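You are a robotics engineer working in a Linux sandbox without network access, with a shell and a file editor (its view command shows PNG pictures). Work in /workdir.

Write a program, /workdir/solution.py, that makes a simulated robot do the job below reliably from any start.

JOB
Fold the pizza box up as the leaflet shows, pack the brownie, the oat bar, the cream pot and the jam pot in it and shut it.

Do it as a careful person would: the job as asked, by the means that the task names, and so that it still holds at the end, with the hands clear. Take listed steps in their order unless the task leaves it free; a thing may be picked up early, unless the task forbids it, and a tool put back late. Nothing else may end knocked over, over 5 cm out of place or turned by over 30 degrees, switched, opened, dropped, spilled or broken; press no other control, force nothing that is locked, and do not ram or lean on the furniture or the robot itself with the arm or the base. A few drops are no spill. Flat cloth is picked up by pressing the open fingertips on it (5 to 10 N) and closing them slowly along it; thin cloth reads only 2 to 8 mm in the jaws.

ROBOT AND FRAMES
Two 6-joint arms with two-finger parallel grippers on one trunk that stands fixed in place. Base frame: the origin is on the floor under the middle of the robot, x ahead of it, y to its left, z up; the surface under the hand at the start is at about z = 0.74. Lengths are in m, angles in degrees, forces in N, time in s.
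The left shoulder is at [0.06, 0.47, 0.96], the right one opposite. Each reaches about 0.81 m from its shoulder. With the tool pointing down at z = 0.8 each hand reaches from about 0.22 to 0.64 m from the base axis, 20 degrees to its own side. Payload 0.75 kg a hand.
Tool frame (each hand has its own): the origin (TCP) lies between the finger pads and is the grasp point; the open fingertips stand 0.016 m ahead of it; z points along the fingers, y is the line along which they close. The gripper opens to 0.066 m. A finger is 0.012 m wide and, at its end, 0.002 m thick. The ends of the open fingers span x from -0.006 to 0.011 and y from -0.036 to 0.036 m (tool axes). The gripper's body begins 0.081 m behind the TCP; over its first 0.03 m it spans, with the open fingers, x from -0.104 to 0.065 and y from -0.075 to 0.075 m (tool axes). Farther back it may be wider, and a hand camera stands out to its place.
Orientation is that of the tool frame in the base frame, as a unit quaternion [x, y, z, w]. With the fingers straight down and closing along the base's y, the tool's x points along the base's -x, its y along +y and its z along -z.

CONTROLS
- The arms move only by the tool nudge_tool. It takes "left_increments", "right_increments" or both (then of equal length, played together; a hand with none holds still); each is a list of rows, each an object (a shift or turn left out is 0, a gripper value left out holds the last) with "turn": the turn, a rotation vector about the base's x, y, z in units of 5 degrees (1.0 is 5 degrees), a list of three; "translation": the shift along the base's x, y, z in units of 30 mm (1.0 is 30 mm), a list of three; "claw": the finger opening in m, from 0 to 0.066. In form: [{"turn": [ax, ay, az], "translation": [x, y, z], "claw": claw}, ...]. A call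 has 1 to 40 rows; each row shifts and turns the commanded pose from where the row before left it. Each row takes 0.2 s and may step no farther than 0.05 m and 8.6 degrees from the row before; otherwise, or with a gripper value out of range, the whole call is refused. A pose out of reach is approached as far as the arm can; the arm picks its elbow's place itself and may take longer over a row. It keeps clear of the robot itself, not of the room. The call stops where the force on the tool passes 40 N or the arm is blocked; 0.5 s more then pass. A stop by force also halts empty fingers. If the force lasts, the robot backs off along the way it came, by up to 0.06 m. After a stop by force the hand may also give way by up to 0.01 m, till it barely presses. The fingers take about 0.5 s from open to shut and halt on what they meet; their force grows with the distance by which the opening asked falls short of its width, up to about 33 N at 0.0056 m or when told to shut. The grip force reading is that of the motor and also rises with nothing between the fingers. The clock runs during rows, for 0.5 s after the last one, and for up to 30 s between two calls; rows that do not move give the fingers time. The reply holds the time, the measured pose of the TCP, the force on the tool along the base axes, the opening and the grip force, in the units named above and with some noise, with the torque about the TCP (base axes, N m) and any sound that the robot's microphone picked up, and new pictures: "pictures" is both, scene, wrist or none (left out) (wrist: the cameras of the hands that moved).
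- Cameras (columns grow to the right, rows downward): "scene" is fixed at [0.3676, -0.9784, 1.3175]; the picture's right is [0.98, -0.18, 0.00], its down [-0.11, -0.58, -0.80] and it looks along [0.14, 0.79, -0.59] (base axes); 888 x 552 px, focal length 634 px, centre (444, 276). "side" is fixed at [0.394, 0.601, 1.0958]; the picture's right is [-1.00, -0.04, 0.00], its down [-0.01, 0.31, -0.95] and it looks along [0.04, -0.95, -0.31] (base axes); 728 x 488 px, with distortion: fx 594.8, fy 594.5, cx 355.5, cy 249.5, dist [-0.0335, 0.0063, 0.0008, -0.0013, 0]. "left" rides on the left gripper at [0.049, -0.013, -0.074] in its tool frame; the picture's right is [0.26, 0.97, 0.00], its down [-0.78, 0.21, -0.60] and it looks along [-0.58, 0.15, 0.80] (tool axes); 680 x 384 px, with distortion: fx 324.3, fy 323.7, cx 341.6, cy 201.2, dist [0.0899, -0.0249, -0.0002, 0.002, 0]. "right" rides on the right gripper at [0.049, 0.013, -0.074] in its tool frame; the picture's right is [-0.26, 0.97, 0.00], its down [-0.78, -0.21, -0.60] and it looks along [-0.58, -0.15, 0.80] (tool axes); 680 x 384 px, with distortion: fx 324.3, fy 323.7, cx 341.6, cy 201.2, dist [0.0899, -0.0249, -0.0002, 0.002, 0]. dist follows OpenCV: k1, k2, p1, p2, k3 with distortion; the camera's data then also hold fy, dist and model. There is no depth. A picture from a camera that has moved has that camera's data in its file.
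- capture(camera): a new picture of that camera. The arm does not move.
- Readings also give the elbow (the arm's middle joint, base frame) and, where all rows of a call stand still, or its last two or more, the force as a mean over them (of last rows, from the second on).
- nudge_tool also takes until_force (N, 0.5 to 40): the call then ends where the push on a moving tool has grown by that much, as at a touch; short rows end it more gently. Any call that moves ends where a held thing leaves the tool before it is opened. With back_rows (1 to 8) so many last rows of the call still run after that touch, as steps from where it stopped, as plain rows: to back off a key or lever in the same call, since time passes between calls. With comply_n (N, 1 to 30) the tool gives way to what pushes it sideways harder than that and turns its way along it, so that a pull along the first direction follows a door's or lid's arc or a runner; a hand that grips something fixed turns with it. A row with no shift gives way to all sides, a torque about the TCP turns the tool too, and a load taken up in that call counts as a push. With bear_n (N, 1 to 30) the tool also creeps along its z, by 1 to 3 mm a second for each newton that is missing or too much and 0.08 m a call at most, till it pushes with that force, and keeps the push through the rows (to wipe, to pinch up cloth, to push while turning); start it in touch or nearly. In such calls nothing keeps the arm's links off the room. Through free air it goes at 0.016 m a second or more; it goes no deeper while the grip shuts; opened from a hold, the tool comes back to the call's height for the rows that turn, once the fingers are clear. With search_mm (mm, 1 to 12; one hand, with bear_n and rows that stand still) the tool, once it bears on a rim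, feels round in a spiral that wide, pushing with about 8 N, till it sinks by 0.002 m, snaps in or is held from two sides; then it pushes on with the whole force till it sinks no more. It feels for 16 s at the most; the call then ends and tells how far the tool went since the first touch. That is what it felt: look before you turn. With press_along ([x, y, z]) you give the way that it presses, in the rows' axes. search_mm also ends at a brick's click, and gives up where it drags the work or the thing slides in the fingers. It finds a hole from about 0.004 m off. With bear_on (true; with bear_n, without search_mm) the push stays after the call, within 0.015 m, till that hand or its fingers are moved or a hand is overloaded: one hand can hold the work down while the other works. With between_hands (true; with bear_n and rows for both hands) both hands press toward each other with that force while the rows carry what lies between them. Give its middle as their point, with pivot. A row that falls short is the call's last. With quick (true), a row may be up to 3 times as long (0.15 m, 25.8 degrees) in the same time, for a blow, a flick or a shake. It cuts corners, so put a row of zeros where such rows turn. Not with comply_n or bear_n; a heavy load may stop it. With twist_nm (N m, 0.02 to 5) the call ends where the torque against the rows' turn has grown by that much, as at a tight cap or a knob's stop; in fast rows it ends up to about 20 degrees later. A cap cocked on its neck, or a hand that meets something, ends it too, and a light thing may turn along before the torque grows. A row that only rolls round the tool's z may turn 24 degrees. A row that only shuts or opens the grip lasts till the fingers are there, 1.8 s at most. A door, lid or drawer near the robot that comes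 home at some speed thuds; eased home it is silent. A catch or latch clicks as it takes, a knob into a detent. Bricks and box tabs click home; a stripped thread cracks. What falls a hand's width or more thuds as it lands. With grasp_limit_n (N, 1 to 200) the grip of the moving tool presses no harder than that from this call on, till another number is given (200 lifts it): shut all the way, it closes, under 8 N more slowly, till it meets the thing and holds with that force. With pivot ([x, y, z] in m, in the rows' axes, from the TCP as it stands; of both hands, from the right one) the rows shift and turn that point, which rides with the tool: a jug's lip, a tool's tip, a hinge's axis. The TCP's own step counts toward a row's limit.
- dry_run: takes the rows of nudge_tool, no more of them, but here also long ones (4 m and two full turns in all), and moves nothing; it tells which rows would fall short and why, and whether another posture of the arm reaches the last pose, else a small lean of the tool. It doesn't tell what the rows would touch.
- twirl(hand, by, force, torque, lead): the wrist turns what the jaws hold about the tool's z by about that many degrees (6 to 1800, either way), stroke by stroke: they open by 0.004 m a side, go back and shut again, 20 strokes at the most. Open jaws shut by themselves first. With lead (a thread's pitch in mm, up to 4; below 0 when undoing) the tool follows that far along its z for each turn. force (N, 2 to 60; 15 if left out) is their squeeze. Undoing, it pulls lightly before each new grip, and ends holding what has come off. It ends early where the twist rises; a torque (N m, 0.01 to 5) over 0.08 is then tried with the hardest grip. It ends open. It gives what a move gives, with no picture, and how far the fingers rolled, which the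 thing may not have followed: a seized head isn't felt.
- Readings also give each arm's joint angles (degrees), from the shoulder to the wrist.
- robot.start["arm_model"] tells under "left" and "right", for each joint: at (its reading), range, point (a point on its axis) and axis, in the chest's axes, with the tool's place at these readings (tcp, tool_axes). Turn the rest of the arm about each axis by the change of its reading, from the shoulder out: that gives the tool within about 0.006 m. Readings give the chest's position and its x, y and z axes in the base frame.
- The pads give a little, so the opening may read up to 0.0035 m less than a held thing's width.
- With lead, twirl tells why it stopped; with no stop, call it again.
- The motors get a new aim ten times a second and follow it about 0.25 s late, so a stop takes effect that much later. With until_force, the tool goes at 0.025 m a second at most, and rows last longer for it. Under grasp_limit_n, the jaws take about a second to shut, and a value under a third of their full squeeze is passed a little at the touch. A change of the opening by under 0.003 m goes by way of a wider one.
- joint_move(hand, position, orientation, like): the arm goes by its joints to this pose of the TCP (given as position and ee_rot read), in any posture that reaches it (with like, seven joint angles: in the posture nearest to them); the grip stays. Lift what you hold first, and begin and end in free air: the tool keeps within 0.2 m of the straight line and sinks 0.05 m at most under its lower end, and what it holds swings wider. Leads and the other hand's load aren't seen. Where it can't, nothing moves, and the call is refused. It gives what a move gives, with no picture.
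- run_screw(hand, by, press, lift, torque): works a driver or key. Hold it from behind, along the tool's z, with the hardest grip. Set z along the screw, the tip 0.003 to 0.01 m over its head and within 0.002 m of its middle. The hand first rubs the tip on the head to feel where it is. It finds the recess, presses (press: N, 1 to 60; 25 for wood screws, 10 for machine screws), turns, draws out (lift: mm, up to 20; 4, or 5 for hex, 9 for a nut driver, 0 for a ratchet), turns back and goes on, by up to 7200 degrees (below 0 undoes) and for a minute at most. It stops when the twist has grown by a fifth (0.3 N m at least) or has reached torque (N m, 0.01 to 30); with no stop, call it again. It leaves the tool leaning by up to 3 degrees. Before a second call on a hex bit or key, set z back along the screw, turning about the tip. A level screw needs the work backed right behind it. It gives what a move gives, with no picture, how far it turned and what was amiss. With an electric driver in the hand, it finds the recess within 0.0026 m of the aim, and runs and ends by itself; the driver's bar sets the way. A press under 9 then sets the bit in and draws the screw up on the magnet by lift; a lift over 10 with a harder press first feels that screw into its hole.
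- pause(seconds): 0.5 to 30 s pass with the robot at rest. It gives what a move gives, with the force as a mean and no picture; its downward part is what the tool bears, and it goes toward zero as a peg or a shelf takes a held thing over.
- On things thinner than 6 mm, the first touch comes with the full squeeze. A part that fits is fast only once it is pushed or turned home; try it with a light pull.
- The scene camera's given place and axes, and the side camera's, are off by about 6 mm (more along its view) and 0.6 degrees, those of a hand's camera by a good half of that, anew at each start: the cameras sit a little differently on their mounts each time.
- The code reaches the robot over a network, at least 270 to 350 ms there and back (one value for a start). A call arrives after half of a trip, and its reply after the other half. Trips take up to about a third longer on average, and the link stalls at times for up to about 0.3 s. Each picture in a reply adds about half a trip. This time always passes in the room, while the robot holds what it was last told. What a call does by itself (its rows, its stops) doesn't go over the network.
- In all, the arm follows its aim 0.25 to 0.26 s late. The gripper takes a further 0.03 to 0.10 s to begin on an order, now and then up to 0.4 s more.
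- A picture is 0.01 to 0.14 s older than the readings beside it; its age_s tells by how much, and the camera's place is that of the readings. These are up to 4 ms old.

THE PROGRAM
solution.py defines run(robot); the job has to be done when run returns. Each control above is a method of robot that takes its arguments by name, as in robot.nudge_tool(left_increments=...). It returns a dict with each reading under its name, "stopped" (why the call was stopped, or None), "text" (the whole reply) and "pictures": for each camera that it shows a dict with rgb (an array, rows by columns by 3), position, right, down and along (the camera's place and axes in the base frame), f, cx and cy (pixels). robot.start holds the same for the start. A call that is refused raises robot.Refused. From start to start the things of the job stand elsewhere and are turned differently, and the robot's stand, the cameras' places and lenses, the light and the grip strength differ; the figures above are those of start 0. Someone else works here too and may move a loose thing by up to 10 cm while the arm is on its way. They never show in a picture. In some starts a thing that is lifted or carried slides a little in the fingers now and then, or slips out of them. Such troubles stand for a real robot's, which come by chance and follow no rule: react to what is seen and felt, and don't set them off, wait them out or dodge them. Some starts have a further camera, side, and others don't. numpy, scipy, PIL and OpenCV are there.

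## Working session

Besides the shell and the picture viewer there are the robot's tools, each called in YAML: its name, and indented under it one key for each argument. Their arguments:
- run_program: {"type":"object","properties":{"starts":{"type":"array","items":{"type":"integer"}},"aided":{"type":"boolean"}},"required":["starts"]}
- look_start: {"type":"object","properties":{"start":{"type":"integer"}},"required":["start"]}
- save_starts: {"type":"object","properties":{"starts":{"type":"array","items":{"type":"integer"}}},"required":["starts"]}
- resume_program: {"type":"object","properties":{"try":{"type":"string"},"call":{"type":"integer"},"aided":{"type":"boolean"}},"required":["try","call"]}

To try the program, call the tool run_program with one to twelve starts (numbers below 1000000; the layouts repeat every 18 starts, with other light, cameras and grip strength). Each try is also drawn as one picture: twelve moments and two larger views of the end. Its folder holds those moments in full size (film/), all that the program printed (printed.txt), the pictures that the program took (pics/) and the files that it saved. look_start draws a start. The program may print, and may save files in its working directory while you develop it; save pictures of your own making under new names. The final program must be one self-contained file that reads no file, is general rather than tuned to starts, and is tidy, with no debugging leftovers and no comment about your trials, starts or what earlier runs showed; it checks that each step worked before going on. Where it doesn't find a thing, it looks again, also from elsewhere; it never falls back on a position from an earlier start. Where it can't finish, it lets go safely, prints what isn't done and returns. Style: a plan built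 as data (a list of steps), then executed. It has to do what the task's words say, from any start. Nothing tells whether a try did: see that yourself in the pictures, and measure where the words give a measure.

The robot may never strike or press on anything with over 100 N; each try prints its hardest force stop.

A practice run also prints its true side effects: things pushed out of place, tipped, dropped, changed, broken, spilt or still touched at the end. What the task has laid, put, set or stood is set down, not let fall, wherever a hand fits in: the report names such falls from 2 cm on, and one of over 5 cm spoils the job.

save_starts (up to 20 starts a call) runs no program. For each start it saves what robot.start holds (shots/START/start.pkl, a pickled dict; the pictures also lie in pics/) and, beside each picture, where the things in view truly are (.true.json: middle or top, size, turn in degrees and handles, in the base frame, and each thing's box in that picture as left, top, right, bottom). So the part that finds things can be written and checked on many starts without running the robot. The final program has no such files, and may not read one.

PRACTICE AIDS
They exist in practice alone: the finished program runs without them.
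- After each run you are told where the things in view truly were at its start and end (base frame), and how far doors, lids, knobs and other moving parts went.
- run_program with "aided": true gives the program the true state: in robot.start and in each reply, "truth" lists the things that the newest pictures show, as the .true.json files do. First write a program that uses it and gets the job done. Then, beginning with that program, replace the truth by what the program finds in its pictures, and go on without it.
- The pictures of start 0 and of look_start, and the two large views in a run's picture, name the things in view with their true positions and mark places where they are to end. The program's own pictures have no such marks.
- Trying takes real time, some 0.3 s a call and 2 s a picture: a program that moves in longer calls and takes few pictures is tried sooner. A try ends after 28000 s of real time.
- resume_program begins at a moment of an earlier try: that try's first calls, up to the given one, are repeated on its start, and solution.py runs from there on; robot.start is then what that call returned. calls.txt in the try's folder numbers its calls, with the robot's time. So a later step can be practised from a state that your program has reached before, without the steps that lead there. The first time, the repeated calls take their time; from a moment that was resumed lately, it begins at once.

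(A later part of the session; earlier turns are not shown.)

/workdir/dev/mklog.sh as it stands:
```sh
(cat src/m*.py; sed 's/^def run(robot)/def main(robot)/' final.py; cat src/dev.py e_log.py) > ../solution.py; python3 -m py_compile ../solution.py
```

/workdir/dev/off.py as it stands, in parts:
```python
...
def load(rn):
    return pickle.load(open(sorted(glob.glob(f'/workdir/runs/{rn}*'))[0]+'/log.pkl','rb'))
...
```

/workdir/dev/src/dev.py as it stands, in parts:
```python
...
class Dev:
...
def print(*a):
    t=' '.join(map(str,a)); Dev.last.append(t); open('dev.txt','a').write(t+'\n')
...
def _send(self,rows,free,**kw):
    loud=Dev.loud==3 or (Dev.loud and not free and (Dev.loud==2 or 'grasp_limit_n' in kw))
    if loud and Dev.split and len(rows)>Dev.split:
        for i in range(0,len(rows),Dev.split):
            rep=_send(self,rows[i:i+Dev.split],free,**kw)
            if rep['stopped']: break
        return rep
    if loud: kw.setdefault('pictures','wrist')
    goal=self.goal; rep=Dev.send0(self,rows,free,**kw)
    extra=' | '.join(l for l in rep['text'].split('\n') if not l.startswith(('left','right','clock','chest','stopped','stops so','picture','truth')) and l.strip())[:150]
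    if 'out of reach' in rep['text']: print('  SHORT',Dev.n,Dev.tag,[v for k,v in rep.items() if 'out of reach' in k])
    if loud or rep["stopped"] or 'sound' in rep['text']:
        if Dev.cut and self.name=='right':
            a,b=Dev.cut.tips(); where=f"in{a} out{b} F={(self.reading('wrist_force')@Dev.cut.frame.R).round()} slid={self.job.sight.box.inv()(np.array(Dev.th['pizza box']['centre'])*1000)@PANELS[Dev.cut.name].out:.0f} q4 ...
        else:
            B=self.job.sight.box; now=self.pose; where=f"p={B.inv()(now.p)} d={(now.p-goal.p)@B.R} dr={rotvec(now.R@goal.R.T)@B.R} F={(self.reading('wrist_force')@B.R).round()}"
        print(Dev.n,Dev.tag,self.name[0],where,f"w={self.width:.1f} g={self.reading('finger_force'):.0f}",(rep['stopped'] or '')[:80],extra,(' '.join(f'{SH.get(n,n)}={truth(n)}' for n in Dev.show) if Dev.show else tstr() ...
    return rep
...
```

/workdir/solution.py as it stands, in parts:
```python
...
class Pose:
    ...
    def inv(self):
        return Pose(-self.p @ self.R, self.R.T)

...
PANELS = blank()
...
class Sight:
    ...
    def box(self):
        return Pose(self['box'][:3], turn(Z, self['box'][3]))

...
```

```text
truly, parts that move: pizza box inner wall turns from 90 (shut) to 0 (open) degrees: 0 at the start, 0 to 0 on the way, -0 at the end; pizza box wall top turns from 90 (shut) to 0 (open) degrees: 0 at the start, 0 to 0 on the way, -0 at the end; pizza box right side turns from 90 (shut) to 0 (open) degrees: 0 at the start, 0 to 61 on the way, 31.8 at the end; pizza box right front ear turns from 90 (shut) to 0 (open) degrees: -0 at the start, -0 to -0 on the way, 0 at the end; pizza box front wall turns from 90 (shut) to 0 (open) degrees: -0 at the start, -0 to -0 on the way, 0 at the end; pizza box left front ear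 turns from 90 (shut) to 0 (open) degrees: -0 at the start, -0 to -0 on the way, -0 at the end; pizza box right back ear turns from 90 (shut) to 0 (open) degrees: 0 at the start, 0 to 0.1 on the way, 0.1 at the end; pizza box back wall turns from 90 (shut) to 0 (open) degrees: -0 at the start, -0 to 0.2 on the way, 0.1 at the end
CRASH 31 fold RS .py", line 991, in release
    if not arm.move(*path, claw=[arm.claw_sent] * 3 + [*openings], push=cut.push(arm.goal, pin, 13), free=False, grasp_limit_n=5)['stopped']:
           ~~~~~~~~^^^^^^^^^^^^^^^^^^^^^^^^^^^^^^^^^^^^^^^^^^^^^
END

start 99: the program ran to its end; ended at 96 s after 45 calls; force stops 0; side effects: snack box left side is still touched; picture: runs/102_start99/film.png
truly, at the start (base frame, m): pizza box middle [0.337, -0.196, 0.741], turned -149.0 degrees; brownie middle [0.372, 0.185, 0.757], turned -2.0 degrees; pizza box inside top [0.338, -0.197, 0.743], turned -149.0 degrees; oat bar middle [0.465, 0.173, 0.755], turned 81.0 degrees; cream pot middle [0.362, 0.076, 0.755], turned -6.0 degrees; jam pot middle [0.451, 0.067, 0.755], turned -6.0 degrees; pizza box front wall middle [0.278, -0.099, 0.741], turned to -0.0 degrees (shut 90.0, open 0.0); pizza box wall top middle [0.265, -0.078, 0.741], turned to 0.0 degrees (shut 90.0, open 0.0); snack tray middle [0.412, 0.126, 0.742], turned -6.0 degrees; pizza box left side middle [0.429, -0.14, 0.741], turned to 0.0 degrees (shut 90.0, open 0.0); pizza box inner wall middle [0.252, -0.057, 0.741], turned to 0.0 degrees (shut 90.0, open 0.0); pizza box right side middle [0.245, -0.252, 0.741], turned to 0.0 degrees (shut 90.0, open 0.0); pizza box left front ear middle [0.369, -0.041, 0.741], turned to -0.0 degrees (shut 90.0, open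 0.0); pizza box right front ear middle [0.185, -0.154, 0.741], turned to -0.0 degrees (shut 90.0, open 0.0); pizza box back wall middle [0.396, -0.293, 0.741], turned to -0.0 degrees (shut 90.0, open 0.0); pizza box left back ear middle [0.488, -0.236, 0.741], turned to 0.0 degrees (shut 90.0, open 0.0)
truly, at the end (base frame, m): pizza box middle [0.322, -0.206, 0.741], turned -150.0 degrees; brownie middle [0.372, 0.185, 0.757], turned -2.0 degrees; pizza box inside top [0.323, -0.207, 0.743], turned -150.0 degrees; oat bar middle [0.465, 0.173, 0.755], turned 81.0 degrees; cream pot middle [0.362, 0.076, 0.755], turned -6.0 degrees; jam pot middle [0.451, 0.067, 0.755], turned -6.0 degrees; pizza box left side middle [0.386, -0.168, 0.759], turned to 124.7 degrees (shut 90.0, open 0.0); pizza box left front ear middle [0.328, -0.068, 0.76], turned to -1.3 degrees (shut 90.0, open 0.0); pizza box left back ear middle [0.444, -0.265, 0.759], turned to -1.3 degrees (shut 90.0, open 0.0); pizza box front wall middle [0.265, -0.108, 0.742], turned to 0.1 degrees (shut 90.0, open 0.0); pizza box back wall middle [0.38, -0.303, 0.742], turned to 0.1 degrees (shut 90.0, open 0.0); pizza box wall top middle [0.252, -0.087, 0.742], turned to -0.0 degrees (shut 90.0, open 0.0); pizza box inner wall middle [0.24, -0.065, 0.742], turned to -0.0 degrees (shut 90.0, open 0.0); pizza box right side middle [0.229, -0.26, 0.742], turned to 0.1 degrees (shut 90.0, open 0.0); pizza box right front ear middle [0.171, -0.161, 0.742], turned to 0.1 degrees (shut 90.0, open 0.0); pizza box right back ear middle [0.287, -0.357, 0.742], turned to 0.0 degrees (shut 90.0, open 0.0)
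truly, parts that move: pizza box front wall turns from 90 (shut) to 0 (open) degrees: -0 at the start, -0 to 0.1 on the way, 0.1 at the end; pizza box wall top turns from 90 (shut) to 0 (open) degrees: 0 at the start, 0 to 0 on the way, -0 at the end; pizza box left side turns from 90 (shut) to 0 (open) degrees: 0 at the start, 0 to 134.3 on the way, 124.7 at the end; pizza box inner wall turns from 90 (shut) to 0 (open) degrees: 0 at the start, 0 to 0 on the way, -0 at the end; pizza box right side turns from 90 (shut) to 0 (open) degrees: 0 at the start, 0 to 0.1 on the way, 0.1 at the end; pizza box left front ear turns from 90 (shut) to 0 (open) degrees: -0 at the start, -1.3 to -0 on the way, -1.3 at the end; pizza box right front ear turns from 90 (shut) to 0 (open) degrees: -0 at the start, -0 to 0.1 on the way, 0.1 at the end; pizza box back wall turns from 90 (shut) to 0 (open) degrees: -0 at the start, -0 to 0.2 on the way, 0.1 at the end
CRASH 44 make_ .py", line 991, in release
    if not arm.move(*path, claw=[arm.claw_sent] * 3 + [*openings], push=cut.push(arm.goal, pin, 13), free=False, grasp_limit_n=5)['stopped']:
           ~~~~~~~~^^^^^^^^^^^^^^^^^^^^^^^^^^^^^^^^^^^^^^^^^^^^^^^
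END

start 100: the program ran to its end; ended at 92 s after 44 calls; force stops 0; side effects: snack box right side is still touched; picture: runs/102_start100/film.png
truly, at the start (base frame, m): pizza box middle [0.468, -0.289, 0.741], turned -161.0 degrees; brownie middle [0.47, 0.213, 0.757], turned -19.0 degrees; pizza box inside top [0.469, -0.29, 0.743], turned -161.0 degrees; oat bar middle [0.554, 0.174, 0.755], turned 64.0 degrees; cream pot middle [0.427, 0.112, 0.755], turned -23.0 degrees; jam pot middle [0.51, 0.077, 0.755], turned -23.0 degrees; pizza box front wall middle [0.431, -0.182, 0.741], turned to -0.0 degrees (shut 90.0, open 0.0); pizza box right front ear middle [0.328, -0.215, 0.741], turned to -0.0 degrees (shut 90.0, open 0.0); pizza box wall top middle [0.423, -0.158, 0.741], turned to 0.0 degrees (shut 90.0, open 0.0); pizza box right side middle [0.366, -0.324, 0.741], turned to 0.0 degrees (shut 90.0, open 0.0); pizza box inner wall middle [0.415, -0.135, 0.741], turned to 0.0 degrees (shut 90.0, open 0.0); pizza box left front ear middle [0.532, -0.144, 0.741], turned to -0.0 degrees (shut 90.0, open 0.0); pizza box left side middle [0.57, -0.253, 0.741], turned to 0.0 degrees (shut 90.0, open 0.0); pizza box back wall middle [0.505, -0.396, 0.741], turned to -0.0 degrees (shut 90.0, open 0.0); pizza box right back ear middle [0.403, -0.431, 0.741], turned to 0.0 degrees (shut 90.0, open 0.0); snack tray middle [0.49, 0.145, 0.742], turned -23.0 degrees
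truly, at the end (base frame, m): pizza box middle [0.468, -0.288, 0.741], turned -161.0 degrees; brownie middle [0.47, 0.213, 0.757], turned -19.0 degrees; pizza box inside top [0.469, -0.29, 0.743], turned -161.0 degrees; oat bar middle [0.554, 0.174, 0.755], turned 64.0 degrees; cream pot middle [0.427, 0.112, 0.755], turned -23.0 degrees; jam pot middle [0.51, 0.077, 0.755], turned -23.0 degrees; pizza box right side middle [0.401, -0.312, 0.757], turned to 133.2 degrees (shut 90.0, open 0.0); pizza box right front ear middle [0.362, -0.204, 0.758], turned to -1.3 degrees (shut 90.0, open 0.0); pizza box right back ear middle [0.437, -0.419, 0.757], turned to -1.3 degrees (shut 90.0, open 0.0); pizza box front wall middle [0.43, -0.181, 0.742], turned to 0.1 degrees (shut 90.0, open 0.0); pizza box back wall middle [0.506, -0.395, 0.742], turned to 0.2 degrees (shut 90.0, open 0.0); pizza box wall top middle [0.422, -0.158, 0.742], turned to -0.0 degrees (shut 90.0, open 0.0); pizza box left side middle [0.57, -0.252, 0.742], turned to 0.0 degrees (shut 90.0, open 0.0); pizza box inner wall middle [0.414, -0.135, 0.742], turned to -0.0 degrees (shut 90.0, open 0.0); pizza box left front ear middle [0.532, -0.144, 0.742], turned to 0.2 degrees (shut 90.0, open 0.0); pizza box left back ear middle [0.607, -0.359, 0.742], turned to 0.1 degrees (shut 90.0, open 0.0)
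truly, parts that move: pizza box front wall turns from 90 (shut) to 0 (open) degrees: -0 at the start, -0 to 0.2 on the way, 0.1 at the end; pizza box right front ear turns from 90 (shut) to 0 (open) degrees: -0 at the start, -8.9 to -0 on the way, -1.3 at the end; pizza box wall top turns from 90 (shut) to 0 (open) degrees: 0 at the start, 0 to 0 on the way, -0 at the end; pizza box right side turns from 90 (shut) to 0 (open) degrees: 0 at the start, 0 to 138.4 on the way, 133.2 at the end; pizza box inner wall turns from 90 (shut) to 0 (open) degrees: 0 at the start, 0 to 0 on the way, -0 at the end; pizza box left front ear turns from 90 (shut) to 0 (open) degrees: -0 at the start, -0 to 0.2 on the way, 0.2 at the end; pizza box left side turns from 90 (shut) to 0 (open) degrees: 0 at the start, 0 to 0 on the way, 0 at the end; pizza box back wall turns from 90 (shut) to 0 (open) degrees: -0 at the start, -0 to 0.4 on the way, 0.2 at the end
CRASH 43 fold RS .py", line 991, in release
    if not arm.move(*path, claw=[arm.claw_sent] * 3 + [*openings], push=cut.push(arm.goal, pin, 13), free=False, grasp_limit_n=5)['stopped']:
           ~~~~~~~~^^^^^^^^^^^^^^^^^^^^^^^^^^^^^^^^^^^^^^^^^^^^^
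END

start 101: the program ran to its end; ended at 86 s after 43 calls; force stops 0; side effects: snack box right side is still touched; picture: runs/102_start101/film.png
truly, at the start (base frame, m): pizza box middle [0.438, -0.229, 0.741], turned 147.0 degrees; brownie middle [0.475, 0.068, 0.757], turned 174.0 degrees; pizza box inside top [0.437, -0.231, 0.743], turned 147.0 degrees; oat bar middle [0.384, 0.088, 0.755], turned -103.0 degrees; cream pot middle [0.495, 0.176, 0.755], turned 170.0 degrees; jam pot middle [0.406, 0.192, 0.755], turned 170.0 degrees; pizza box right side middle [0.347, -0.171, 0.741], turned to 0.0 degrees (shut 90.0, open 0.0); snack tray middle [0.44, 0.13, 0.742], turned 170.0 degrees; pizza box right back ear middle [0.286, -0.266, 0.741], turned to 0.0 degrees (shut 90.0, open 0.0); pizza box right front ear middle [0.41, -0.074, 0.741], turned to 0.0 degrees (shut 90.0, open 0.0); pizza box back wall middle [0.377, -0.325, 0.741], turned to -0.0 degrees (shut 90.0, open 0.0); pizza box front wall middle [0.499, -0.134, 0.741], turned to -0.0 degrees (shut 90.0, open 0.0); pizza box wall top middle [0.513, -0.113, 0.741], turned to -0.0 degrees (shut 90.0, open 0.0); pizza box inner wall middle [0.526, -0.092, 0.741], turned to 0.0 degrees (shut 90.0, open 0.0); pizza box right lid wing middle [0.234, -0.364, 0.741], turned to 0.0 degrees (shut 90.0, open 0.0); pizza box left side middle [0.529, -0.288, 0.741], turned to 0.0 degrees (shut 90.0, open 0.0)
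truly, at the end (base frame, m): pizza box middle [0.437, -0.231, 0.741], turned 147.0 degrees; brownie middle [0.475, 0.068, 0.757], turned 174.0 degrees; pizza box inside top [0.436, -0.232, 0.743], turned 147.0 degrees; oat bar middle [0.384, 0.088, 0.755], turned -103.0 degrees; cream pot middle [0.495, 0.176, 0.755], turned 170.0 degrees; jam pot middle [0.406, 0.192, 0.755], turned 170.0 degrees; pizza box right side middle [0.376, -0.191, 0.758], turned to 128.7 degrees (shut 90.0, open 0.0); pizza box right back ear middle [0.314, -0.285, 0.759], turned to -1.4 degrees (shut 90.0, open 0.0); pizza box right front ear middle [0.438, -0.094, 0.759], turned to -1.4 degrees (shut 90.0, open 0.0); pizza box front wall middle [0.499, -0.136, 0.742], turned to 0.0 degrees (shut 90.0, open 0.0); pizza box back wall middle [0.376, -0.326, 0.742], turned to 0.1 degrees (shut 90.0, open 0.0); pizza box wall top middle [0.512, -0.115, 0.742], turned to -0.0 degrees (shut 90.0, open 0.0); pizza box left side middle [0.528, -0.29, 0.742], turned to 0.0 degrees (shut 90.0, open 0.0); pizza box inner wall middle [0.526, -0.094, 0.742], turned to -0.0 degrees (shut 90.0, open 0.0); pizza box left back ear middle [0.467, -0.384, 0.742], turned to 0.0 degrees (shut 90.0, open 0.0); pizza box left front ear middle [0.591, -0.193, 0.742], turned to 0.0 degrees (shut 90.0, open 0.0)
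truly, parts that move: pizza box right side turns from 90 (shut) to 0 (open) degrees: 0 at the start, 0 to 128.7 on the way, 128.7 at the end; pizza box right back ear turns from 90 (shut) to 0 (open) degrees: 0 at the start, -1.4 to 0.1 on the way, -1.4 at the end; pizza box right front ear turns from 90 (shut) to 0 (open) degrees: 0 at the start, -1.4 to 0 on the way, -1.4 at the end; pizza box back wall turns from 90 (shut) to 0 (open) degrees: -0 at the start, -0 to 0.2 on the way, 0.1 at the end; pizza box front wall turns from 90 (shut) to 0 (open) degrees: -0 at the start, -0 to -0 on the way, 0 at the end; pizza box wall top turns from 90 (shut) to 0 (open) degrees: -0 at the start, -0 to -0 on the way, -0 at the end; pizza box inner wall turns from 90 (shut) to 0 (open) degrees: 0 at the start, 0 to 0 on the way, -0 at the end; pizza box right lid wing turns from 90 (shut) to 0 (open) degrees: 0 at the start, 0 to 0 on the way, 0 at the end
CRASH 42 fold RS solution.py", line 1022, in fold
    bite(cut, inside, start, end)
    ~~~~^^^^^^^^^^^^^^^^^^^^^^^^^
  File "solution.py", line 973, in bite
    reply = arm.move(*path, claw=claws[part], push=cut.push(path[-1], pin, press, inward, 10
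END

start 102: the program ran to its end; ended at 88 s after 43 calls; force stops 0; side effects: snack box right side is still touched; picture: runs/102_start102/film.png
truly, at the start (base frame, m): pizza box middle [0.476, -0.219, 0.741], turned -179.0 degrees; brownie middle [0.318, 0.185, 0.757], turned 76.0 degrees; pizza box inside top [0.476, -0.221, 0.743], turned -179.0 degrees; oat bar middle [0.349, 0.273, 0.755], turned 159.0 degrees; cream pot middle [0.422, 0.151, 0.755], turned 72.0 degrees; jam pot middle [0.45, 0.237, 0.755], turned 72.0 degrees; snack tray middle [0.384, 0.211, 0.742], turned 72.0 degrees; pizza box right front ear middle [0.366, -0.106, 0.741], turned to -0.0 degrees (shut 90.0, open 0.0); pizza box inner wall middle [0.474, -0.057, 0.741], turned to 0.0 degrees (shut 90.0, open 0.0); pizza box wall top middle [0.474, -0.081, 0.741], turned to -0.0 degrees (shut 90.0, open 0.0); pizza box front wall middle [0.474, -0.106, 0.741], turned to -0.0 degrees (shut 90.0, open 0.0); pizza box right side middle [0.368, -0.221, 0.741], turned to 0.0 degrees (shut 90.0, open 0.0); blue tea towel middle [0.35, 0.445, 0.767], its own corners [[0.409, 0.524, 0.75], [0.359, 0.477, 0.745], [0.268, 0.362, 0.746], [0.385, 0.455, 0.773]], 19% lying open; pizza box left front ear middle [0.582, -0.102, 0.741], turned to -0.0 degrees (shut 90.0, open 0.0); pizza box right back ear middle [0.37, -0.334, 0.741], turned to 0.0 degrees (shut 90.0, open 0.0); green napkin middle [0.484, 0.467, 0.76], its own corners [[0.501, 0.526, 0.745], [0.528, 0.444, 0.745], [0.464, 0.36, 0.751], [0.387, 0.5, 0.768]], 31% lying open
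truly, at the end (base frame, m): pizza box middle [0.474, -0.22, 0.741], turned -179.0 degrees; brownie middle [0.318, 0.185, 0.757], turned 76.0 degrees; pizza box inside top [0.474, -0.222, 0.743], turned -179.0 degrees; oat bar middle [0.349, 0.273, 0.755], turned 159.0 degrees; cream pot middle [0.422, 0.151, 0.755], turned 72.0 degrees; jam pot middle [0.45, 0.237, 0.755], turned 72.0 degrees; pizza box right side middle [0.403, -0.221, 0.757], turned to 134.7 degrees (shut 90.0, open 0.0); pizza box right front ear middle [0.4, -0.106, 0.757], turned to -2.2 degrees (shut 90.0, open 0.0); pizza box right back ear middle [0.404, -0.334, 0.757], turned to -2.1 degrees (shut 90.0, open 0.0); pizza box front wall middle [0.472, -0.107, 0.742], turned to 0.2 degrees (shut 90.0, open 0.0); pizza box back wall middle [0.476, -0.333, 0.742], turned to 0.1 degrees (shut 90.0, open 0.0); pizza box wall top middle [0.472, -0.082, 0.742], turned to -0.0 degrees (shut 90.0, open 0.0); pizza box left side middle [0.583, -0.218, 0.742], turned to 0.0 degrees (shut 90.0, open 0.0); pizza box inner wall middle [0.472, -0.057, 0.742], turned to -0.0 degrees (shut 90.0, open 0.0); pizza box left front ear middle [0.58, -0.103, 0.742], turned to 0.0 degrees (shut 90.0, open 0.0); pizza box left back ear middle [0.584, -0.331, 0.742], turned to 0.0 degrees (shut 90.0, open 0.0)
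truly, parts that move: pizza box right front ear turns from 90 (shut) to 0 (open) degrees: -0 at the start, -2.9 to -0 on the way, -2.2 at the end; pizza box inner wall turns from 90 (shut) to 0 (open) degrees: 0 at the start, 0 to 0 on the way, -0 at the end; pizza box wall top turns from 90 (shut) to 0 (open) degrees: -0 at the start, -0 to -0 on the way, -0 at the end; pizza box front wall turns from 90 (shut) to 0 (open) degrees: -0 at the start, -0 to 0.2 on the way, 0.2 at the end; pizza box right side turns from 90 (shut) to 0 (open) degrees: 0 at the start, 0 to 135 on the way, 134.7 at the end; pizza box left front ear turns from 90 (shut) to 0 (open) degrees: -0 at the start, -0 to -0 on the way, 0 at the end; pizza box right back ear turns from 90 (shut) to 0 (open) degrees: 0 at the start, -2.8 to 0.1 on the way, -2.1 at the end; pizza box right lid wing turns from 90 (shut) to 0 (open) degrees: 0 at the start, 0 to 0 on the way, 0 at the end
CRASH 42 fold RS solution.py", line 1022, in fold
    bite(cut, inside, start, end)
    ~~~~^^^^^^^^^^^^^^^^^^^^^^^^^
  File "solution.py", line 973, in bite
    reply = arm.move(*path, claw=claws[part], push=cut.push(path[-1], pin, press, inward, 10
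END

start 103: the program ran to its end; ended at 1691 s after 826 calls; force stops 0; side effects: none; picture: runs/102_start103/film.png
truly, at the start (base frame, m): pizza box middle [0.431, -0.146, 0.741], turned -169.0 degrees; brownie middle [0.351, 0.263, 0.757], turned 71.0 degrees; pizza box inside top [0.432, -0.147, 0.743], turned -169.0 degrees; oat bar middle [0.39, 0.347, 0.755], turned 154.0 degrees; cream pot middle [0.451, 0.219, 0.755], turned 67.0 degrees; jam pot middle [0.487, 0.301, 0.755], turned 67.0 degrees; blue tea towel middle [0.35, 0.545, 0.767], its own corners [[0.409, 0.624, 0.75], [0.359, 0.577, 0.745], [0.267, 0.462, 0.746], [0.385, 0.555, 0.773]], 19% lying open; pizza box right front ear middle [0.303, -0.054, 0.741], turned to -0.0 degrees (shut 90.0, open 0.0); green napkin middle [0.484, 0.567, 0.76], its own corners [[0.501, 0.626, 0.745], [0.528, 0.544, 0.745], [0.464, 0.46, 0.751], [0.387, 0.6, 0.768]], 31% lying open; pizza box inner wall middle [0.399, 0.014, 0.741], turned to 0.0 degrees (shut 90.0, open 0.0); pizza box wall top middle [0.404, -0.01, 0.741], turned to 0.0 degrees (shut 90.0, open 0.0); snack tray middle [0.419, 0.282, 0.742], turned 67.0 degrees; pizza box front wall middle [0.409, -0.035, 0.741], turned to -0.0 degrees (shut 90.0, open 0.0); laundry tray middle [0.485, 0.57, 0.762], turned -90.0 degrees; pizza box right side middle [0.325, -0.167, 0.741], turned to 0.0 degrees (shut 90.0, open 0.0); yellow bar cloth middle [0.619, 0.553, 0.762], its own corners [[0.656, 0.658, 0.767], [0.632, 0.529, 0.745], [0.612, 0.43, 0.786], [0.533, 0.593, 0.77]], 33% lying open
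truly, at the end (base frame, m): pizza box middle [0.405, -0.2, 0.741], turned -174.0 degrees; brownie middle [0.44, -0.238, 0.755], turned 96.0 degrees; pizza box inside top [0.405, -0.202, 0.743], turned -174.0 degrees; oat bar middle [0.433, -0.164, 0.753], turned 96.0 degrees; cream pot middle [0.373, -0.233, 0.753], turned -18.0 degrees; jam pot middle [0.371, -0.164, 0.753], turned 72.0 degrees; blue tea towel middle [0.35, 0.545, 0.767], its own corners [[0.409, 0.624, 0.75], [0.359, 0.577, 0.745], [0.267, 0.462, 0.746], [0.385, 0.555, 0.773]], 19% lying open; green napkin middle [0.484, 0.567, 0.76], its own corners [[0.501, 0.626, 0.745], [0.528, 0.544, 0.745], [0.464, 0.46, 0.751], [0.387, 0.6, 0.768]], 31% lying open; laundry tray middle [0.485, 0.57, 0.762], turned -90.0 degrees; pizza box right back ear middle [0.353, -0.295, 0.763], turned to 89.3 degrees (shut 90.0, open 0.0); pizza box back wall middle [0.415, -0.292, 0.763], turned to 87.2 degrees (shut 90.0, open 0.0); pizza box left back ear middle [0.476, -0.281, 0.763], turned to 89.3 degrees (shut 90.0, open 0.0); pizza box lid middle [0.405, -0.207, 0.782], turned to 94.4 degrees (shut 90.0, open 0.0); pizza box right lid wing middle [0.325, -0.214, 0.765], turned to 94.7 degrees (shut 90.0, open 0.0); pizza box right side middle [0.319, -0.21, 0.763], turned to 89.8 degrees (shut 90.0, open 0.0); yellow bar cloth middle [0.619, 0.553, 0.762], its own corners [[0.656, 0.658, 0.767], [0.632, 0.529, 0.745], [0.612, 0.43, 0.786], [0.533, 0.593, 0.77]], 33% lying open
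truly, parts that move: pizza box right front ear turns from 90 (shut) to 0 (open) degrees: -0 at the start, -25.4 to 132.2 on the way, 89.5 at the end; pizza box inner wall turns from 90 (shut) to 0 (open) degrees: 0 at the start, -1.1 to 108.6 on the way, 84.1 at the end; pizza box wall top turns from 90 (shut) to 0 (open) degrees: 0 at the start, 0 to 112.1 on the way, 94.9 at the end; pizza box front wall turns from 90 (shut) to 0 (open) degrees: -0 at the start, -0.2 to 92.7 on the way, 89.4 at the end; pizza box right side turns from 90 (shut) to 0 (open) degrees: 0 at the start, 0 to 145.2 on the way, 89.8 at the end; pizza box right lid wing turns from 90 (shut) to 0 (open) degrees: 0 at the start, 0 to 161 on the way, 94.7 at the end; pizza box right back ear turns from 90 (shut) to 0 (open) degrees: 0 at the start, -25.3 to 144.1 on the way, 89.3 at the end; pizza box lid turns from 90 (shut) to 0 (open) degrees: 0 at the start, -0.8 to 94.4 on the way, 94.4 at the end
The box is folded, packed and shut.
END

start 104: the program ran to its end; ended at 85 s after 43 calls; force stops 0; side effects: snack box left side is still touched; picture: runs/102_start104/film.png
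truly, at the start (base frame, m): pizza box middle [0.362, -0.245, 0.741], turned -159.0 degrees; brownie middle [0.461, 0.231, 0.757], turned -67.0 degrees; pizza box inside top [0.363, -0.247, 0.743], turned -159.0 degrees; oat bar middle [0.489, 0.143, 0.755], turned 16.0 degrees; cream pot middle [0.357, 0.195, 0.755], turned -71.0 degrees; jam pot middle [0.387, 0.11, 0.755], turned -71.0 degrees; pizza box front wall middle [0.321, -0.14, 0.741], turned to -0.0 degrees (shut 90.0, open 0.0); pizza box left side middle [0.463, -0.205, 0.741], turned to 0.0 degrees (shut 90.0, open 0.0); pizza box wall top middle [0.312, -0.116, 0.741], turned to 0.0 degrees (shut 90.0, open 0.0); pizza box left front ear middle [0.421, -0.098, 0.741], turned to -0.0 degrees (shut 90.0, open 0.0); pizza box inner wall middle [0.303, -0.094, 0.741], turned to 0.0 degrees (shut 90.0, open 0.0); snack tray middle [0.424, 0.171, 0.742], turned -71.0 degrees; pizza box right side middle [0.262, -0.285, 0.741], turned to 0.0 degrees (shut 90.0, open 0.0); pizza box right front ear middle [0.22, -0.177, 0.741], turned to -0.0 degrees (shut 90.0, open 0.0); pizza box back wall middle [0.404, -0.35, 0.741], turned to -0.0 degrees (shut 90.0, open 0.0); pizza box left back ear middle [0.504, -0.31, 0.741], turned to 0.0 degrees (shut 90.0, open 0.0)
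truly, at the end (base frame, m): pizza box middle [0.353, -0.248, 0.741], turned -160.0 degrees; brownie middle [0.461, 0.231, 0.757], turned -67.0 degrees; pizza box inside top [0.354, -0.25, 0.743], turned -160.0 degrees; oat bar middle [0.489, 0.143, 0.755], turned 16.0 degrees; cream pot middle [0.357, 0.195, 0.755], turned -71.0 degrees; jam pot middle [0.387, 0.11, 0.755], turned -71.0 degrees; pizza box left side middle [0.421, -0.223, 0.757], turned to 133.0 degrees (shut 90.0, open 0.0); pizza box left front ear middle [0.381, -0.115, 0.758], turned to -1.3 degrees (shut 90.0, open 0.0); pizza box left back ear middle [0.461, -0.328, 0.758], turned to -1.3 degrees (shut 90.0, open 0.0); pizza box front wall middle [0.314, -0.142, 0.742], turned to 0.1 degrees (shut 90.0, open 0.0); pizza box back wall middle [0.393, -0.354, 0.742], turned to 0.1 degrees (shut 90.0, open 0.0); pizza box wall top middle [0.305, -0.119, 0.742], turned to -0.0 degrees (shut 90.0, open 0.0); pizza box right side middle [0.252, -0.286, 0.742], turned to 0.1 degrees (shut 90.0, open 0.0); pizza box inner wall middle [0.296, -0.096, 0.742], turned to -0.0 degrees (shut 90.0, open 0.0); pizza box right front ear middle [0.212, -0.178, 0.742], turned to 0.1 degrees (shut 90.0, open 0.0); pizza box right back ear middle [0.292, -0.391, 0.742], turned to 0.1 degrees (shut 90.0, open 0.0)
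truly, parts that move: pizza box front wall turns from 90 (shut) to 0 (open) degrees: -0 at the start, -0 to 0.1 on the way, 0.1 at the end; pizza box left side turns from 90 (shut) to 0 (open) degrees: 0 at the start, 0 to 133.8 on the way, 133 at the end; pizza box wall top turns from 90 (shut) to 0 (open) degrees: 0 at the start, 0 to 0 on the way, -0 at the end; pizza box left front ear turns from 90 (shut) to 0 (open) degrees: -0 at the start, -1.3 to -0 on the way, -1.3 at the end; pizza box inner wall turns from 90 (shut) to 0 (open) degrees: 0 at the start, 0 to 0 on the way, -0 at the end; pizza box right side turns from 90 (shut) to 0 (open) degrees: 0 at the start, 0 to 0.1 on the way, 0.1 at the end; pizza box right front ear turns from 90 (shut) to 0 (open) degrees: -0 at the start, -0 to 0.1 on the way, 0.1 at the end; pizza box back wall turns from 90 (shut) to 0 (open) degrees: -0 at the start, -0 to 0.1 on the way, 0.1 at the end
CRASH 42 make_ solution.py", line 1022, in fold
    bite(cut, inside, start, end)
    ~~~~^^^^^^^^^^^^^^^^^^^^^^^^^
  File "solution.py", line 973, in bite
    reply = arm.move(*path, claw=claws[part], push=cut.push(path[-1], pin, press, inward, 100 
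END

start 105: the program ran to its end; ended at 188 s after 88 calls; force stops 1, the hardest at 47 N; side effects: none; picture: runs/102_start105/film.png
truly, at the start (base frame, m): pizza box middle [0.36, -0.21, 0.741], turned 178.0 degrees; brownie middle [0.532, 0.143, 0.757], turned -94.0 degrees; pizza box inside top [0.36, -0.212, 0.743], turned 178.0 degrees; oat bar middle [0.516, 0.051, 0.755], turned -11.0 degrees; cream pot middle [0.423, 0.158, 0.755], turned -98.0 degrees; jam pot middle [0.41, 0.069, 0.755], turned -98.0 degrees; pizza box front wall middle [0.364, -0.097, 0.741], turned to -0.0 degrees (shut 90.0, open 0.0); pizza box left side middle [0.468, -0.214, 0.741], turned to 0.0 degrees (shut 90.0, open 0.0); snack tray middle [0.471, 0.106, 0.742], turned -98.0 degrees; pizza box right side middle [0.252, -0.206, 0.741], turned to 0.0 degrees (shut 90.0, open 0.0); pizza box wall top middle [0.365, -0.072, 0.741], turned to 0.0 degrees (shut 90.0, open 0.0); pizza box inner wall middle [0.366, -0.047, 0.741], turned to 0.0 degrees (shut 90.0, open 0.0); pizza box back wall middle [0.356, -0.323, 0.741], turned to -0.0 degrees (shut 90.0, open 0.0); pizza box left front ear middle [0.472, -0.098, 0.741], turned to -0.0 degrees (shut 90.0, open 0.0); pizza box right front ear middle [0.256, -0.091, 0.741], turned to -0.0 degrees (shut 90.0, open 0.0); pizza box left back ear middle [0.464, -0.326, 0.741], turned to 0.0 degrees (shut 90.0, open 0.0)
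truly, at the end (base frame, m): pizza box middle [0.404, -0.273, 0.741], turned 174.0 degrees; brownie middle [0.532, 0.143, 0.757], turned -94.0 degrees; pizza box inside top [0.404, -0.274, 0.743], turned 174.0 degrees; oat bar middle [0.516, 0.051, 0.755], turned -11.0 degrees; cream pot middle [0.423, 0.158, 0.755], turned -98.0 degrees; jam pot middle [0.41, 0.069, 0.755], turned -98.0 degrees; pizza box right side middle [0.299, -0.262, 0.753], turned to 31.7 degrees (shut 90.0, open 0.0); pizza box right front ear middle [0.311, -0.147, 0.753], turned to 0.1 degrees (shut 90.0, open 0.0); pizza box right back ear middle [0.288, -0.374, 0.753], turned to 0.6 degrees (shut 90.0, open 0.0); pizza box front wall middle [0.415, -0.16, 0.742], turned to 0.2 degrees (shut 90.0, open 0.0); pizza box back wall middle [0.392, -0.385, 0.742], turned to 0.2 degrees (shut 90.0, open 0.0); pizza box wall top middle [0.418, -0.135, 0.742], turned to -0.1 degrees (shut 90.0, open 0.0); pizza box left side middle [0.494, -0.282, 0.763], turned to 78.4 degrees (shut 90.0, open 0.0); pizza box inner wall middle [0.42, -0.111, 0.742], turned to -0.0 degrees (shut 90.0, open 0.0); pizza box left front ear middle [0.506, -0.167, 0.762], turned to -0.9 degrees (shut 90.0, open 0.0); pizza box left back ear middle [0.483, -0.394, 0.762], turned to -0.9 degrees (shut 90.0, open 0.0)
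truly, parts that move: pizza box front wall turns from 90 (shut) to 0 (open) degrees: -0 at the start, -0 to 0.4 on the way, 0.2 at the end; pizza box left side turns from 90 (shut) to 0 (open) degrees: 0 at the start, 0 to 135.9 on the way, 78.4 at the end; pizza box right side turns from 90 (shut) to 0 (open) degrees: 0 at the start, 0 to 60.5 on the way, 31.7 at the end; pizza box wall top turns from 90 (shut) to 0 (open) degrees: 0 at the start, -0.1 to 0 on the way, -0.1 at the end; pizza box inner wall turns from 90 (shut) to 0 (open) degrees: 0 at the start, 0 to 0 on the way, -0 at the end; pizza box back wall turns from 90 (shut) to 0 (open) degrees: -0 at the start, -0 to 0.3 on the way, 0.2 at the end; pizza box left front ear turns from 90 (shut) to 0 (open) degrees: -0 at the start, -4.3 to -0 on the way, -0.9 at the end; pizza box right front ear turns from 90 (shut) to 0 (open) degrees: -0 at the start, -0 to 0.1 on the way, 0.1 at the end
CRASH 87 fold RS .py", line 991, in release
    if not arm.move(*path, claw=[arm.claw_sent] * 3 + [*openings], push=cut.push(arm.goal, pin, 13), free=False, grasp_limit_n=5)['stopped']:
           ~~~~~~~~^^^^^^^^^^^^^^^^^^^^^^^^^^^^^^^^^^^^^^^^^^^^^
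END

start 106: the program ran to its end; ended at 134 s after 60 calls; force stops 1, the hardest at 40 N; side effects: snack box right side is still touched; picture: runs/102_start106/film.png
truly, at the start (base frame, m): pizza box middle [0.453, -0.215, 0.741], turned 176.0 degrees; brownie middle [0.514, 0.201, 0.757], turned 171.0 degrees; pizza box inside top [0.453, -0.217, 0.743], turned 176.0 degrees; oat bar middle [0.425, 0.225, 0.755], turned -106.0 degrees; cream pot middle [0.54, 0.308, 0.755], turned 167.0 degrees; jam pot middle [0.452, 0.329, 0.755], turned 167.0 degrees; pizza box right front ear middle [0.354, -0.092, 0.741], turned to -0.0 degrees (shut 90.0, open 0.0); pizza box inner wall middle [0.465, -0.053, 0.741], turned to 0.0 degrees (shut 90.0, open 0.0); pizza box wall top middle [0.463, -0.078, 0.741], turned to -0.0 degrees (shut 90.0, open 0.0); pizza box front wall middle [0.461, -0.103, 0.741], turned to -0.0 degrees (shut 90.0, open 0.0); pizza box right side middle [0.345, -0.207, 0.741], turned to 0.0 degrees (shut 90.0, open 0.0); pizza box left front ear middle [0.569, -0.109, 0.741], turned to -0.0 degrees (shut 90.0, open 0.0); snack tray middle [0.483, 0.265, 0.742], turned 167.0 degrees; pizza box right back ear middle [0.337, -0.32, 0.741], turned to 0.0 degrees (shut 90.0, open 0.0); pizza box left side middle [0.561, -0.224, 0.741], turned to 0.0 degrees (shut 90.0, open 0.0); pizza box back wall middle [0.444, -0.328, 0.741], turned to -0.0 degrees (shut 90.0, open 0.0)
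truly, at the end (base frame, m): pizza box middle [0.46, -0.215, 0.741], turned 175.0 degrees; brownie middle [0.514, 0.201, 0.757], turned 171.0 degrees; pizza box inside top [0.46, -0.217, 0.743], turned 175.0 degrees; oat bar middle [0.425, 0.225, 0.755], turned -106.0 degrees; cream pot middle [0.54, 0.308, 0.755], turned 167.0 degrees; jam pot middle [0.452, 0.329, 0.755], turned 167.0 degrees; pizza box right side middle [0.388, -0.209, 0.758], turned to 130.1 degrees (shut 90.0, open 0.0); pizza box right front ear middle [0.393, -0.094, 0.761], turned to -10.3 degrees (shut 90.0, open 0.0); pizza box right back ear middle [0.375, -0.321, 0.761], turned to -10.3 degrees (shut 90.0, open 0.0); pizza box front wall middle [0.469, -0.102, 0.742], turned to 0.7 degrees (shut 90.0, open 0.0); pizza box back wall middle [0.451, -0.328, 0.742], turned to 0.3 degrees (shut 90.0, open 0.0); pizza box wall top middle [0.471, -0.077, 0.742], turned to -0.0 degrees (shut 90.0, open 0.0); pizza box left side middle [0.568, -0.224, 0.742], turned to 0.3 degrees (shut 90.0, open 0.0); pizza box inner wall middle [0.473, -0.053, 0.742], turned to -0.0 degrees (shut 90.0, open 0.0); pizza box left front ear middle [0.577, -0.109, 0.742], turned to 0.4 degrees (shut 90.0, open 0.0); pizza box left back ear middle [0.559, -0.336, 0.742], turned to 1.3 degrees (shut 90.0, open 0.0)
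truly, parts that move: pizza box right front ear turns from 90 (shut) to 0 (open) degrees: -0 at the start, -27.4 to -0 on the way, -10.3 at the end; pizza box inner wall turns from 90 (shut) to 0 (open) degrees: 0 at the start, 0 to 0 on the way, -0 at the end; pizza box wall top turns from 90 (shut) to 0 (open) degrees: -0 at the start, -0 to -0 on the way, -0 at the end; pizza box front wall turns from 90 (shut) to 0 (open) degrees: -0 at the start, -0 to 0.7 on the way, 0.7 at the end; pizza box right side turns from 90 (shut) to 0 (open) degrees: 0 at the start, 0 to 145.9 on the way, 130.1 at the end; pizza box left front ear turns from 90 (shut) to 0 (open) degrees: -0 at the start, -0 to 0.4 on the way, 0.4 at the end; pizza box right back ear turns from 90 (shut) to 0 (open) degrees: 0 at the start, -27.3 to 0.1 on the way, -10.3 at the end; pizza box left side turns from 90 (shut) to 0 (open) degrees: 0 at the start, 0 to 0.3 on the way, 0.3 at the end
CRASH 59 fold RS .py", line 991, in release
    if not arm.move(*path, claw=[arm.claw_sent] * 3 + [*openings], push=cut.push(arm.goal, pin, 13), free=False, grasp_limit_n=5)['stopped']:
           ~~~~~~~~^^^^^^^^^^^^^^^^^^^^^^^^^^^^^^^^^^^^^^^^^^^^^
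END

start 107: the program ran to its end; ended at 87 s after 42 calls; force stops 0; side effects: snack box is still touched; snack box right side is still touched; picture: runs/102_start107/film.png
truly, at the start (base frame, m): pizza box middle [0.421, -0.285, 0.741], turned 171.0 degrees; brownie middle [0.454, 0.102, 0.757], turned 85.0 degrees; pizza box inside top [0.421, -0.286, 0.743], turned 171.0 degrees; oat bar middle [0.471, 0.193, 0.755], turned 168.0 degrees; cream pot middle [0.562, 0.085, 0.755], turned 81.0 degrees; jam pot middle [0.577, 0.174, 0.755], turned 81.0 degrees; pizza box right front ear middle [0.332, -0.154, 0.741], turned to -0.0 degrees (shut 90.0, open 0.0); snack tray middle [0.515, 0.138, 0.742], turned 81.0 degrees; blue tea towel middle [0.4, 0.395, 0.767], its own corners [[0.459, 0.474, 0.75], [0.409, 0.427, 0.745], [0.318, 0.312, 0.746], [0.435, 0.405, 0.773]], 19% lying open; pizza box inner wall middle [0.446, -0.124, 0.741], turned to 0.0 degrees (shut 90.0, open 0.0); pizza box wall top middle [0.442, -0.148, 0.741], turned to 0.0 degrees (shut 90.0, open 0.0); pizza box front wall middle [0.438, -0.173, 0.741], turned to -0.0 degrees (shut 90.0, open 0.0); pizza box right side middle [0.314, -0.268, 0.741], turned to 0.0 degrees (shut 90.0, open 0.0); green napkin middle [0.534, 0.417, 0.76], its own corners [[0.551, 0.476, 0.745], [0.578, 0.394, 0.745], [0.514, 0.31, 0.751], [0.437, 0.45, 0.768]], 31% lying open; pizza box left front ear middle [0.545, -0.187, 0.741], turned to -0.0 degrees (shut 90.0, open 0.0); laundry tray middle [0.535, 0.42, 0.762], turned -90.0 degrees
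truly, at the end (base frame, m): pizza box middle [0.419, -0.284, 0.741], turned 172.0 degrees; brownie middle [0.454, 0.102, 0.757], turned 85.0 degrees; pizza box inside top [0.419, -0.286, 0.743], turned 172.0 degrees; oat bar middle [0.471, 0.193, 0.755], turned 168.0 degrees; cream pot middle [0.562, 0.085, 0.755], turned 81.0 degrees; jam pot middle [0.577, 0.174, 0.755], turned 81.0 degrees; pizza box right side middle [0.348, -0.274, 0.758], turned to 132.3 degrees (shut 90.0, open 0.0); pizza box right front ear middle [0.364, -0.16, 0.758], turned to -0.9 degrees (shut 90.0, open 0.0); pizza box right back ear middle [0.331, -0.385, 0.758], turned to -1.0 degrees (shut 90.0, open 0.0); pizza box front wall middle [0.435, -0.172, 0.742], turned to 0.0 degrees (shut 90.0, open 0.0); pizza box back wall middle [0.402, -0.397, 0.742], turned to 0.1 degrees (shut 90.0, open 0.0); pizza box wall top middle [0.439, -0.148, 0.742], turned to -0.0 degrees (shut 90.0, open 0.0); pizza box left side middle [0.526, -0.3, 0.742], turned to 0.0 degrees (shut 90.0, open 0.0); pizza box inner wall middle [0.443, -0.124, 0.742], turned to -0.0 degrees (shut 90.0, open 0.0); pizza box left front ear middle [0.542, -0.186, 0.742], turned to 0.1 degrees (shut 90.0, open 0.0); pizza box left back ear middle [0.509, -0.412, 0.742], turned to 0.1 degrees (shut 90.0, open 0.0)
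truly, parts that move: pizza box right front ear turns from 90 (shut) to 0 (open) degrees: -0 at the start, -0.9 to -0 on the way, -0.9 at the end; pizza box inner wall turns from 90 (shut) to 0 (open) degrees: 0 at the start, 0 to 0 on the way, -0 at the end; pizza box wall top turns from 90 (shut) to 0 (open) degrees: 0 at the start, 0 to 0 on the way, -0 at the end; pizza box front wall turns from 90 (shut) to 0 (open) degrees: -0 at the start, -0 to -0 on the way, 0 at the end; pizza box right side turns from 90 (shut) to 0 (open) degrees: 0 at the start, 0 to 132.6 on the way, 132.3 at the end; pizza box left front ear turns from 90 (shut) to 0 (open) degrees: -0 at the start, -0 to 0.1 on the way, 0.1 at the end; pizza box right back ear turns from 90 (shut) to 0 (open) degrees: 0 at the start, -1 to 0.1 on the way, -1 at the end; pizza box back wall turns from 90 (shut) to 0 (open) degrees: -0 at the start, -0 to 0.2 on the way, 0.1 at the end
CRASH 41 fold RS solution.py", line 1022, in fold
    bite(cut, inside, start, end)
    ~~~~^^^^^^^^^^^^^^^^^^^^^^^^^
  File "solution.py", line 973, in bite
    reply = arm.move(*path, claw=claws[part], push=cut.push(path[-1], pin, press, inward, 10
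END
```

```bash
cd /workdir; tail -8 runs/102_start97/dev.log | cut -c1-200; for s in 96 98 99 100 101 102 104 105 106 107; do grep -h "Error" runs/102_start$s/dev.log | tail -1; done; grep -v "^MARK" runs/102_start103/dev.log | cut -c1-170 | tail -50
```

```text
    return self.send(rows, free, **options)
           ~~~~~~~~~^^^^^^^^^^^^^^^^^^^^^^^
  File "solution.py", line 1924, in _send
    a,b=Dev.cut.tips(); where=f"in{a} out{b} F={(self.reading('wrist_force')@Dev.cut.frame.R).round()} slid={self.job.sight.box.inv()(np.array(Dev.th['pizza box']['centre'])*1000)@PANELS[Dev.cut.name]
                                                                                                                                               ~~~~~~^^^^^^^^^^^^^
KeyError: 'pizza box'

END 
KeyError: 'pizza box'
KeyError: 'pizza box'
KeyError: 'pizza box'
KeyError: 'pizza box'
KeyError: 'pizza box'
KeyError: 'pizza box'
KeyError: 'pizza box'
KeyError: 'pizza box'
KeyError: 'pizza box'
KeyError: 'pizza box'
  spot 579 pack brownie l oat bar 260 0.86 [390. 345. 745.] 
  spot 579 pack brownie l jam pot 260 0.31 [487. 298. 745.] 
  spot 579 pack brownie l cream pot 260 0.58 [453. 218. 745.] 
  spot 581 pack brownie l brownie 100 0.87 [350. 264. 745.] 
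  spot 586 pack brownie l brownie 50 0.77 [350. 264. 745.] 
  carry 586 left brownie tilt 10 room 28 t=1245
  spot 600 pack brownie l brownie 100 0.73 [321. -55. 740.] 
  spot 605 pack brownie r brownie 100 0.82 [321. -64. 740.] 
  spot 610 pack brownie r brownie 50 0.72 [321. -64. 740.] 
  carry 610 right brownie tilt 0 room 15 t=1287
  spot 625 pack brownie r brownie 100 0.74 [ 439. -246.  743.] 
  spot 628 pack oat bar l oat bar 100 0.80 [391. 347. 745.] 
  spot 632 pack oat bar l oat bar 50 0.74 [391. 347. 745.] 
  carry 632 left oat bar tilt 10 room 70 t=1329
  spot 645 pack oat bar l oat bar 100 0.80 [320. -52. 740.] 
  spot 650 pack oat bar r oat bar 100 0.76 [323. -57. 740.] 
  spot 652 pack oat bar r oat bar 50 0.82 [322. -57. 740.] 
  carry 652 right oat bar tilt 0 room 47 t=1368
  spot 664 pack oat bar r oat bar 100 0.71 [ 432. -169.  743.] 
  spot 667 pack jam pot l jam pot 260 0.32 [487. 298. 745.] 
  spot 669 pack jam pot l jam pot 260 1.27 [490. 302. 745.] 
  spot 671 pack jam pot l jam pot 100 1.37 [489. 300. 745.] 
  spot 675 pack jam pot l jam pot 50 1.26 [489. 300. 745.] 
  carry 675 left jam pot tilt 10 room 24 t=1414
  spot 691 pack jam pot l jam pot 100 1.44 [320. -54. 740.] 
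  spot 696 pack jam pot r jam pot 100 1.43 [321. -57. 740.] 
  spot 698 pack jam pot r jam pot 50 1.35 [321. -57. 740.] 
  carry 698 right jam pot tilt 0 room 39 t=1456
  spot 714 pack jam pot r jam pot 100 1.44 [ 373. -170.  743.] 
  spot 717 pack cream pot l cream pot 100 0.69 [453. 218. 745.] 
  spot 720 pack cream pot l cream pot 50 0.68 [453. 217. 745.] 
  carry 720 left cream pot tilt 10 room 290 t=1499
  spot 734 pack cream pot l cream pot 100 0.80 [321. -55. 740.] 
  spot 739 pack cream pot r cream pot 100 0.80 [322. -58. 740.] 
  spot 744 pack cream pot r cream pot 50 0.73 [322. -58. 740.] 
  carry 744 right cream pot tilt 0 room 38 t=1542
  spot 761 pack cream pot r cream pot 100 0.75 [ 374. -238.  743.] 
  spot 764 check r brownie 100 0.80 [ 437. -243.  743.] 
  spot 767 check r oat bar 100 0.68 [ 433. -171.  743.] 
  spot 770 check r jam pot 100 0.60 [ 372. -171.  743.] 
  spot 773 check r cream pot 100 0.81 [ 374. -239.  743.] 
804 shut_ l p=[ 10.4 -72.8  55.3] d=[ 0.4  1.8 -2.3] dr=[ 0.  -0.2 -0.1] F=[  7. -12.   0.] w=28.1 g=0 stopped in row 2 (left hand): the held thing left the tool; the com
  share 810 shut_ 0.99 
  spot 822 shut_ r brownie 30 0.00 [ 470. -215.  743.] 
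  spot 822 shut_ r oat bar 30 0.00 [ 464. -181.  743.] 
  spot 822 shut_ r jam pot 30 0.01 [ 365. -200.  743.] 
  spot 822 shut_ r cream pot 30 0.00 [ 416. -227.  743.] 
  see 824 shut_  lid=91/nan box=[ 401. -205.  187.] t=1684
The box is folded, packed and shut.
END 
```

```bash
cd /workdir/dev; python3 - <<'E'
s=open('src/dev.py').read()
old=" slid={self.job.sight.box.inv()(np.array(Dev.th['pizza box']['centre'])*1000)@PANELS[Dev.cut.name].out:.0f}"
assert old in s
s=s.replace(old,"")
open('src/dev.py','w').write(s)
E
grep -n "Dev.th\[" src/dev.py; sh mklog.sh; cat > replay.py <<'E'
"""Replays logged replies through a build, to check that it runs and asks for the same calls."""
import sys,pickle,importlib.util,os,numpy as np,cv2,json
from PIL import Image
run=sys.argv[1]; d=f'/workdir/runs/{run}'
log=pickle.load(open(d+'/log.pkl','rb')); start=log[-1][1]; log=log[:-1]
os.makedirs('/tmp/rp',exist_ok=True); os.chdir('/tmp/rp')
spec=importlib.util.spec_from_file_location('s','/workdir/solution.py'); S=importlib.util.module_from_spec(spec); spec.loader.exec_module(S)
class End(BaseException): pass
class R:
    class Refused(Exception): pass
    n=0
    def __getattr__(s,k):
        def f(**kw):
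            if R.n>=min(len(log)-1,int(sys.argv[2])): print('replayed',R.n); os._exit(0)
            _,rep,(control,kw0,_),_=log[R.n]; R.n+=1
            if control!=k: print('differs at',R.n,control,k); os._exit(0)
            rep=dict(rep)
            if rep.get('pictures'): rep['pictures']={c:{**p,'rgb':np.array(Image.open(f'{d}/pics/{R.n+1:03d}_{c}.png').convert('RGB'))} for c,p in rep['pictures'].items()}
            return rep
        return f
R.start=start
S.run(R())
E
python3 -u replay.py 102_start97 100; python3 -u replay.py 102_start105 100; tail -3 /tmp/rp/dev.txt | cut -c1-200
```

```text
73:        b=Dev.th['pizza box']; out+=f" box={np.array(b['centre'])*1000} {b['yaw']} tilt={b['tilt']}"
differs at 8 nudge_tool capture
differs at 6 nudge_tool capture
    fp = builtins.open(filename, "rb")
FileNotFoundError: [Errno 2] No such file or directory: '/workdir/runs/102_start105/pics/006_right.png'
```

```bash
cd /workdir/dev; python3 - <<'E'
s=open('replay.py').read()
s=s.replace("np.array(Image.open(f'{d}/pics/{R.n+1:03d}_{c}.png').convert('RGB'))","cv2.imdecode(p['rgb'],1)")
open('replay.py','w').write(s)
E
rm -f /tmp/rp/*; python3 -u replay.py 102_start97 100; python3 -u replay.py 102_start105 100; tail -3 /tmp/rp/dev.txt | cut -c1-200; sed -i 's/min(len(log)-1,/min(len(log),/' replay.py;  rm -f /tmp/rp/*; python3 -u replay.py 102_start97 100;  tail -3 /tmp/rp/dev.txt | cut -c1-200
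```

```text
replayed 41
replayed 87
  see 68 make_  LS=78/nan box=[ 401. -272.  174.] t=153
MARK 68 make_ t=153
87 fold RS r in[-14.9   3.5] out[32.5 46.9] F=[3. 1. 9.] q4=22,79 w=64.2 g=0 stopped in row 5 (right hand): the force on the tool passed its limit at 47 N (t  
differs at 42 capture nudge_tool
MARK 11 make_ t=30
  see 33 fold RS  RS=31/nan box=[ 515. -223.  178.] t=67
41 fold RS r in[-21.5   4.2] out[-8.9 14.5] F=[-4. -3.  3.] q4=19,106 w=16.3 g=2 stopped in row 11 (right hand): the held thing left the tool; the commanded pose  
```

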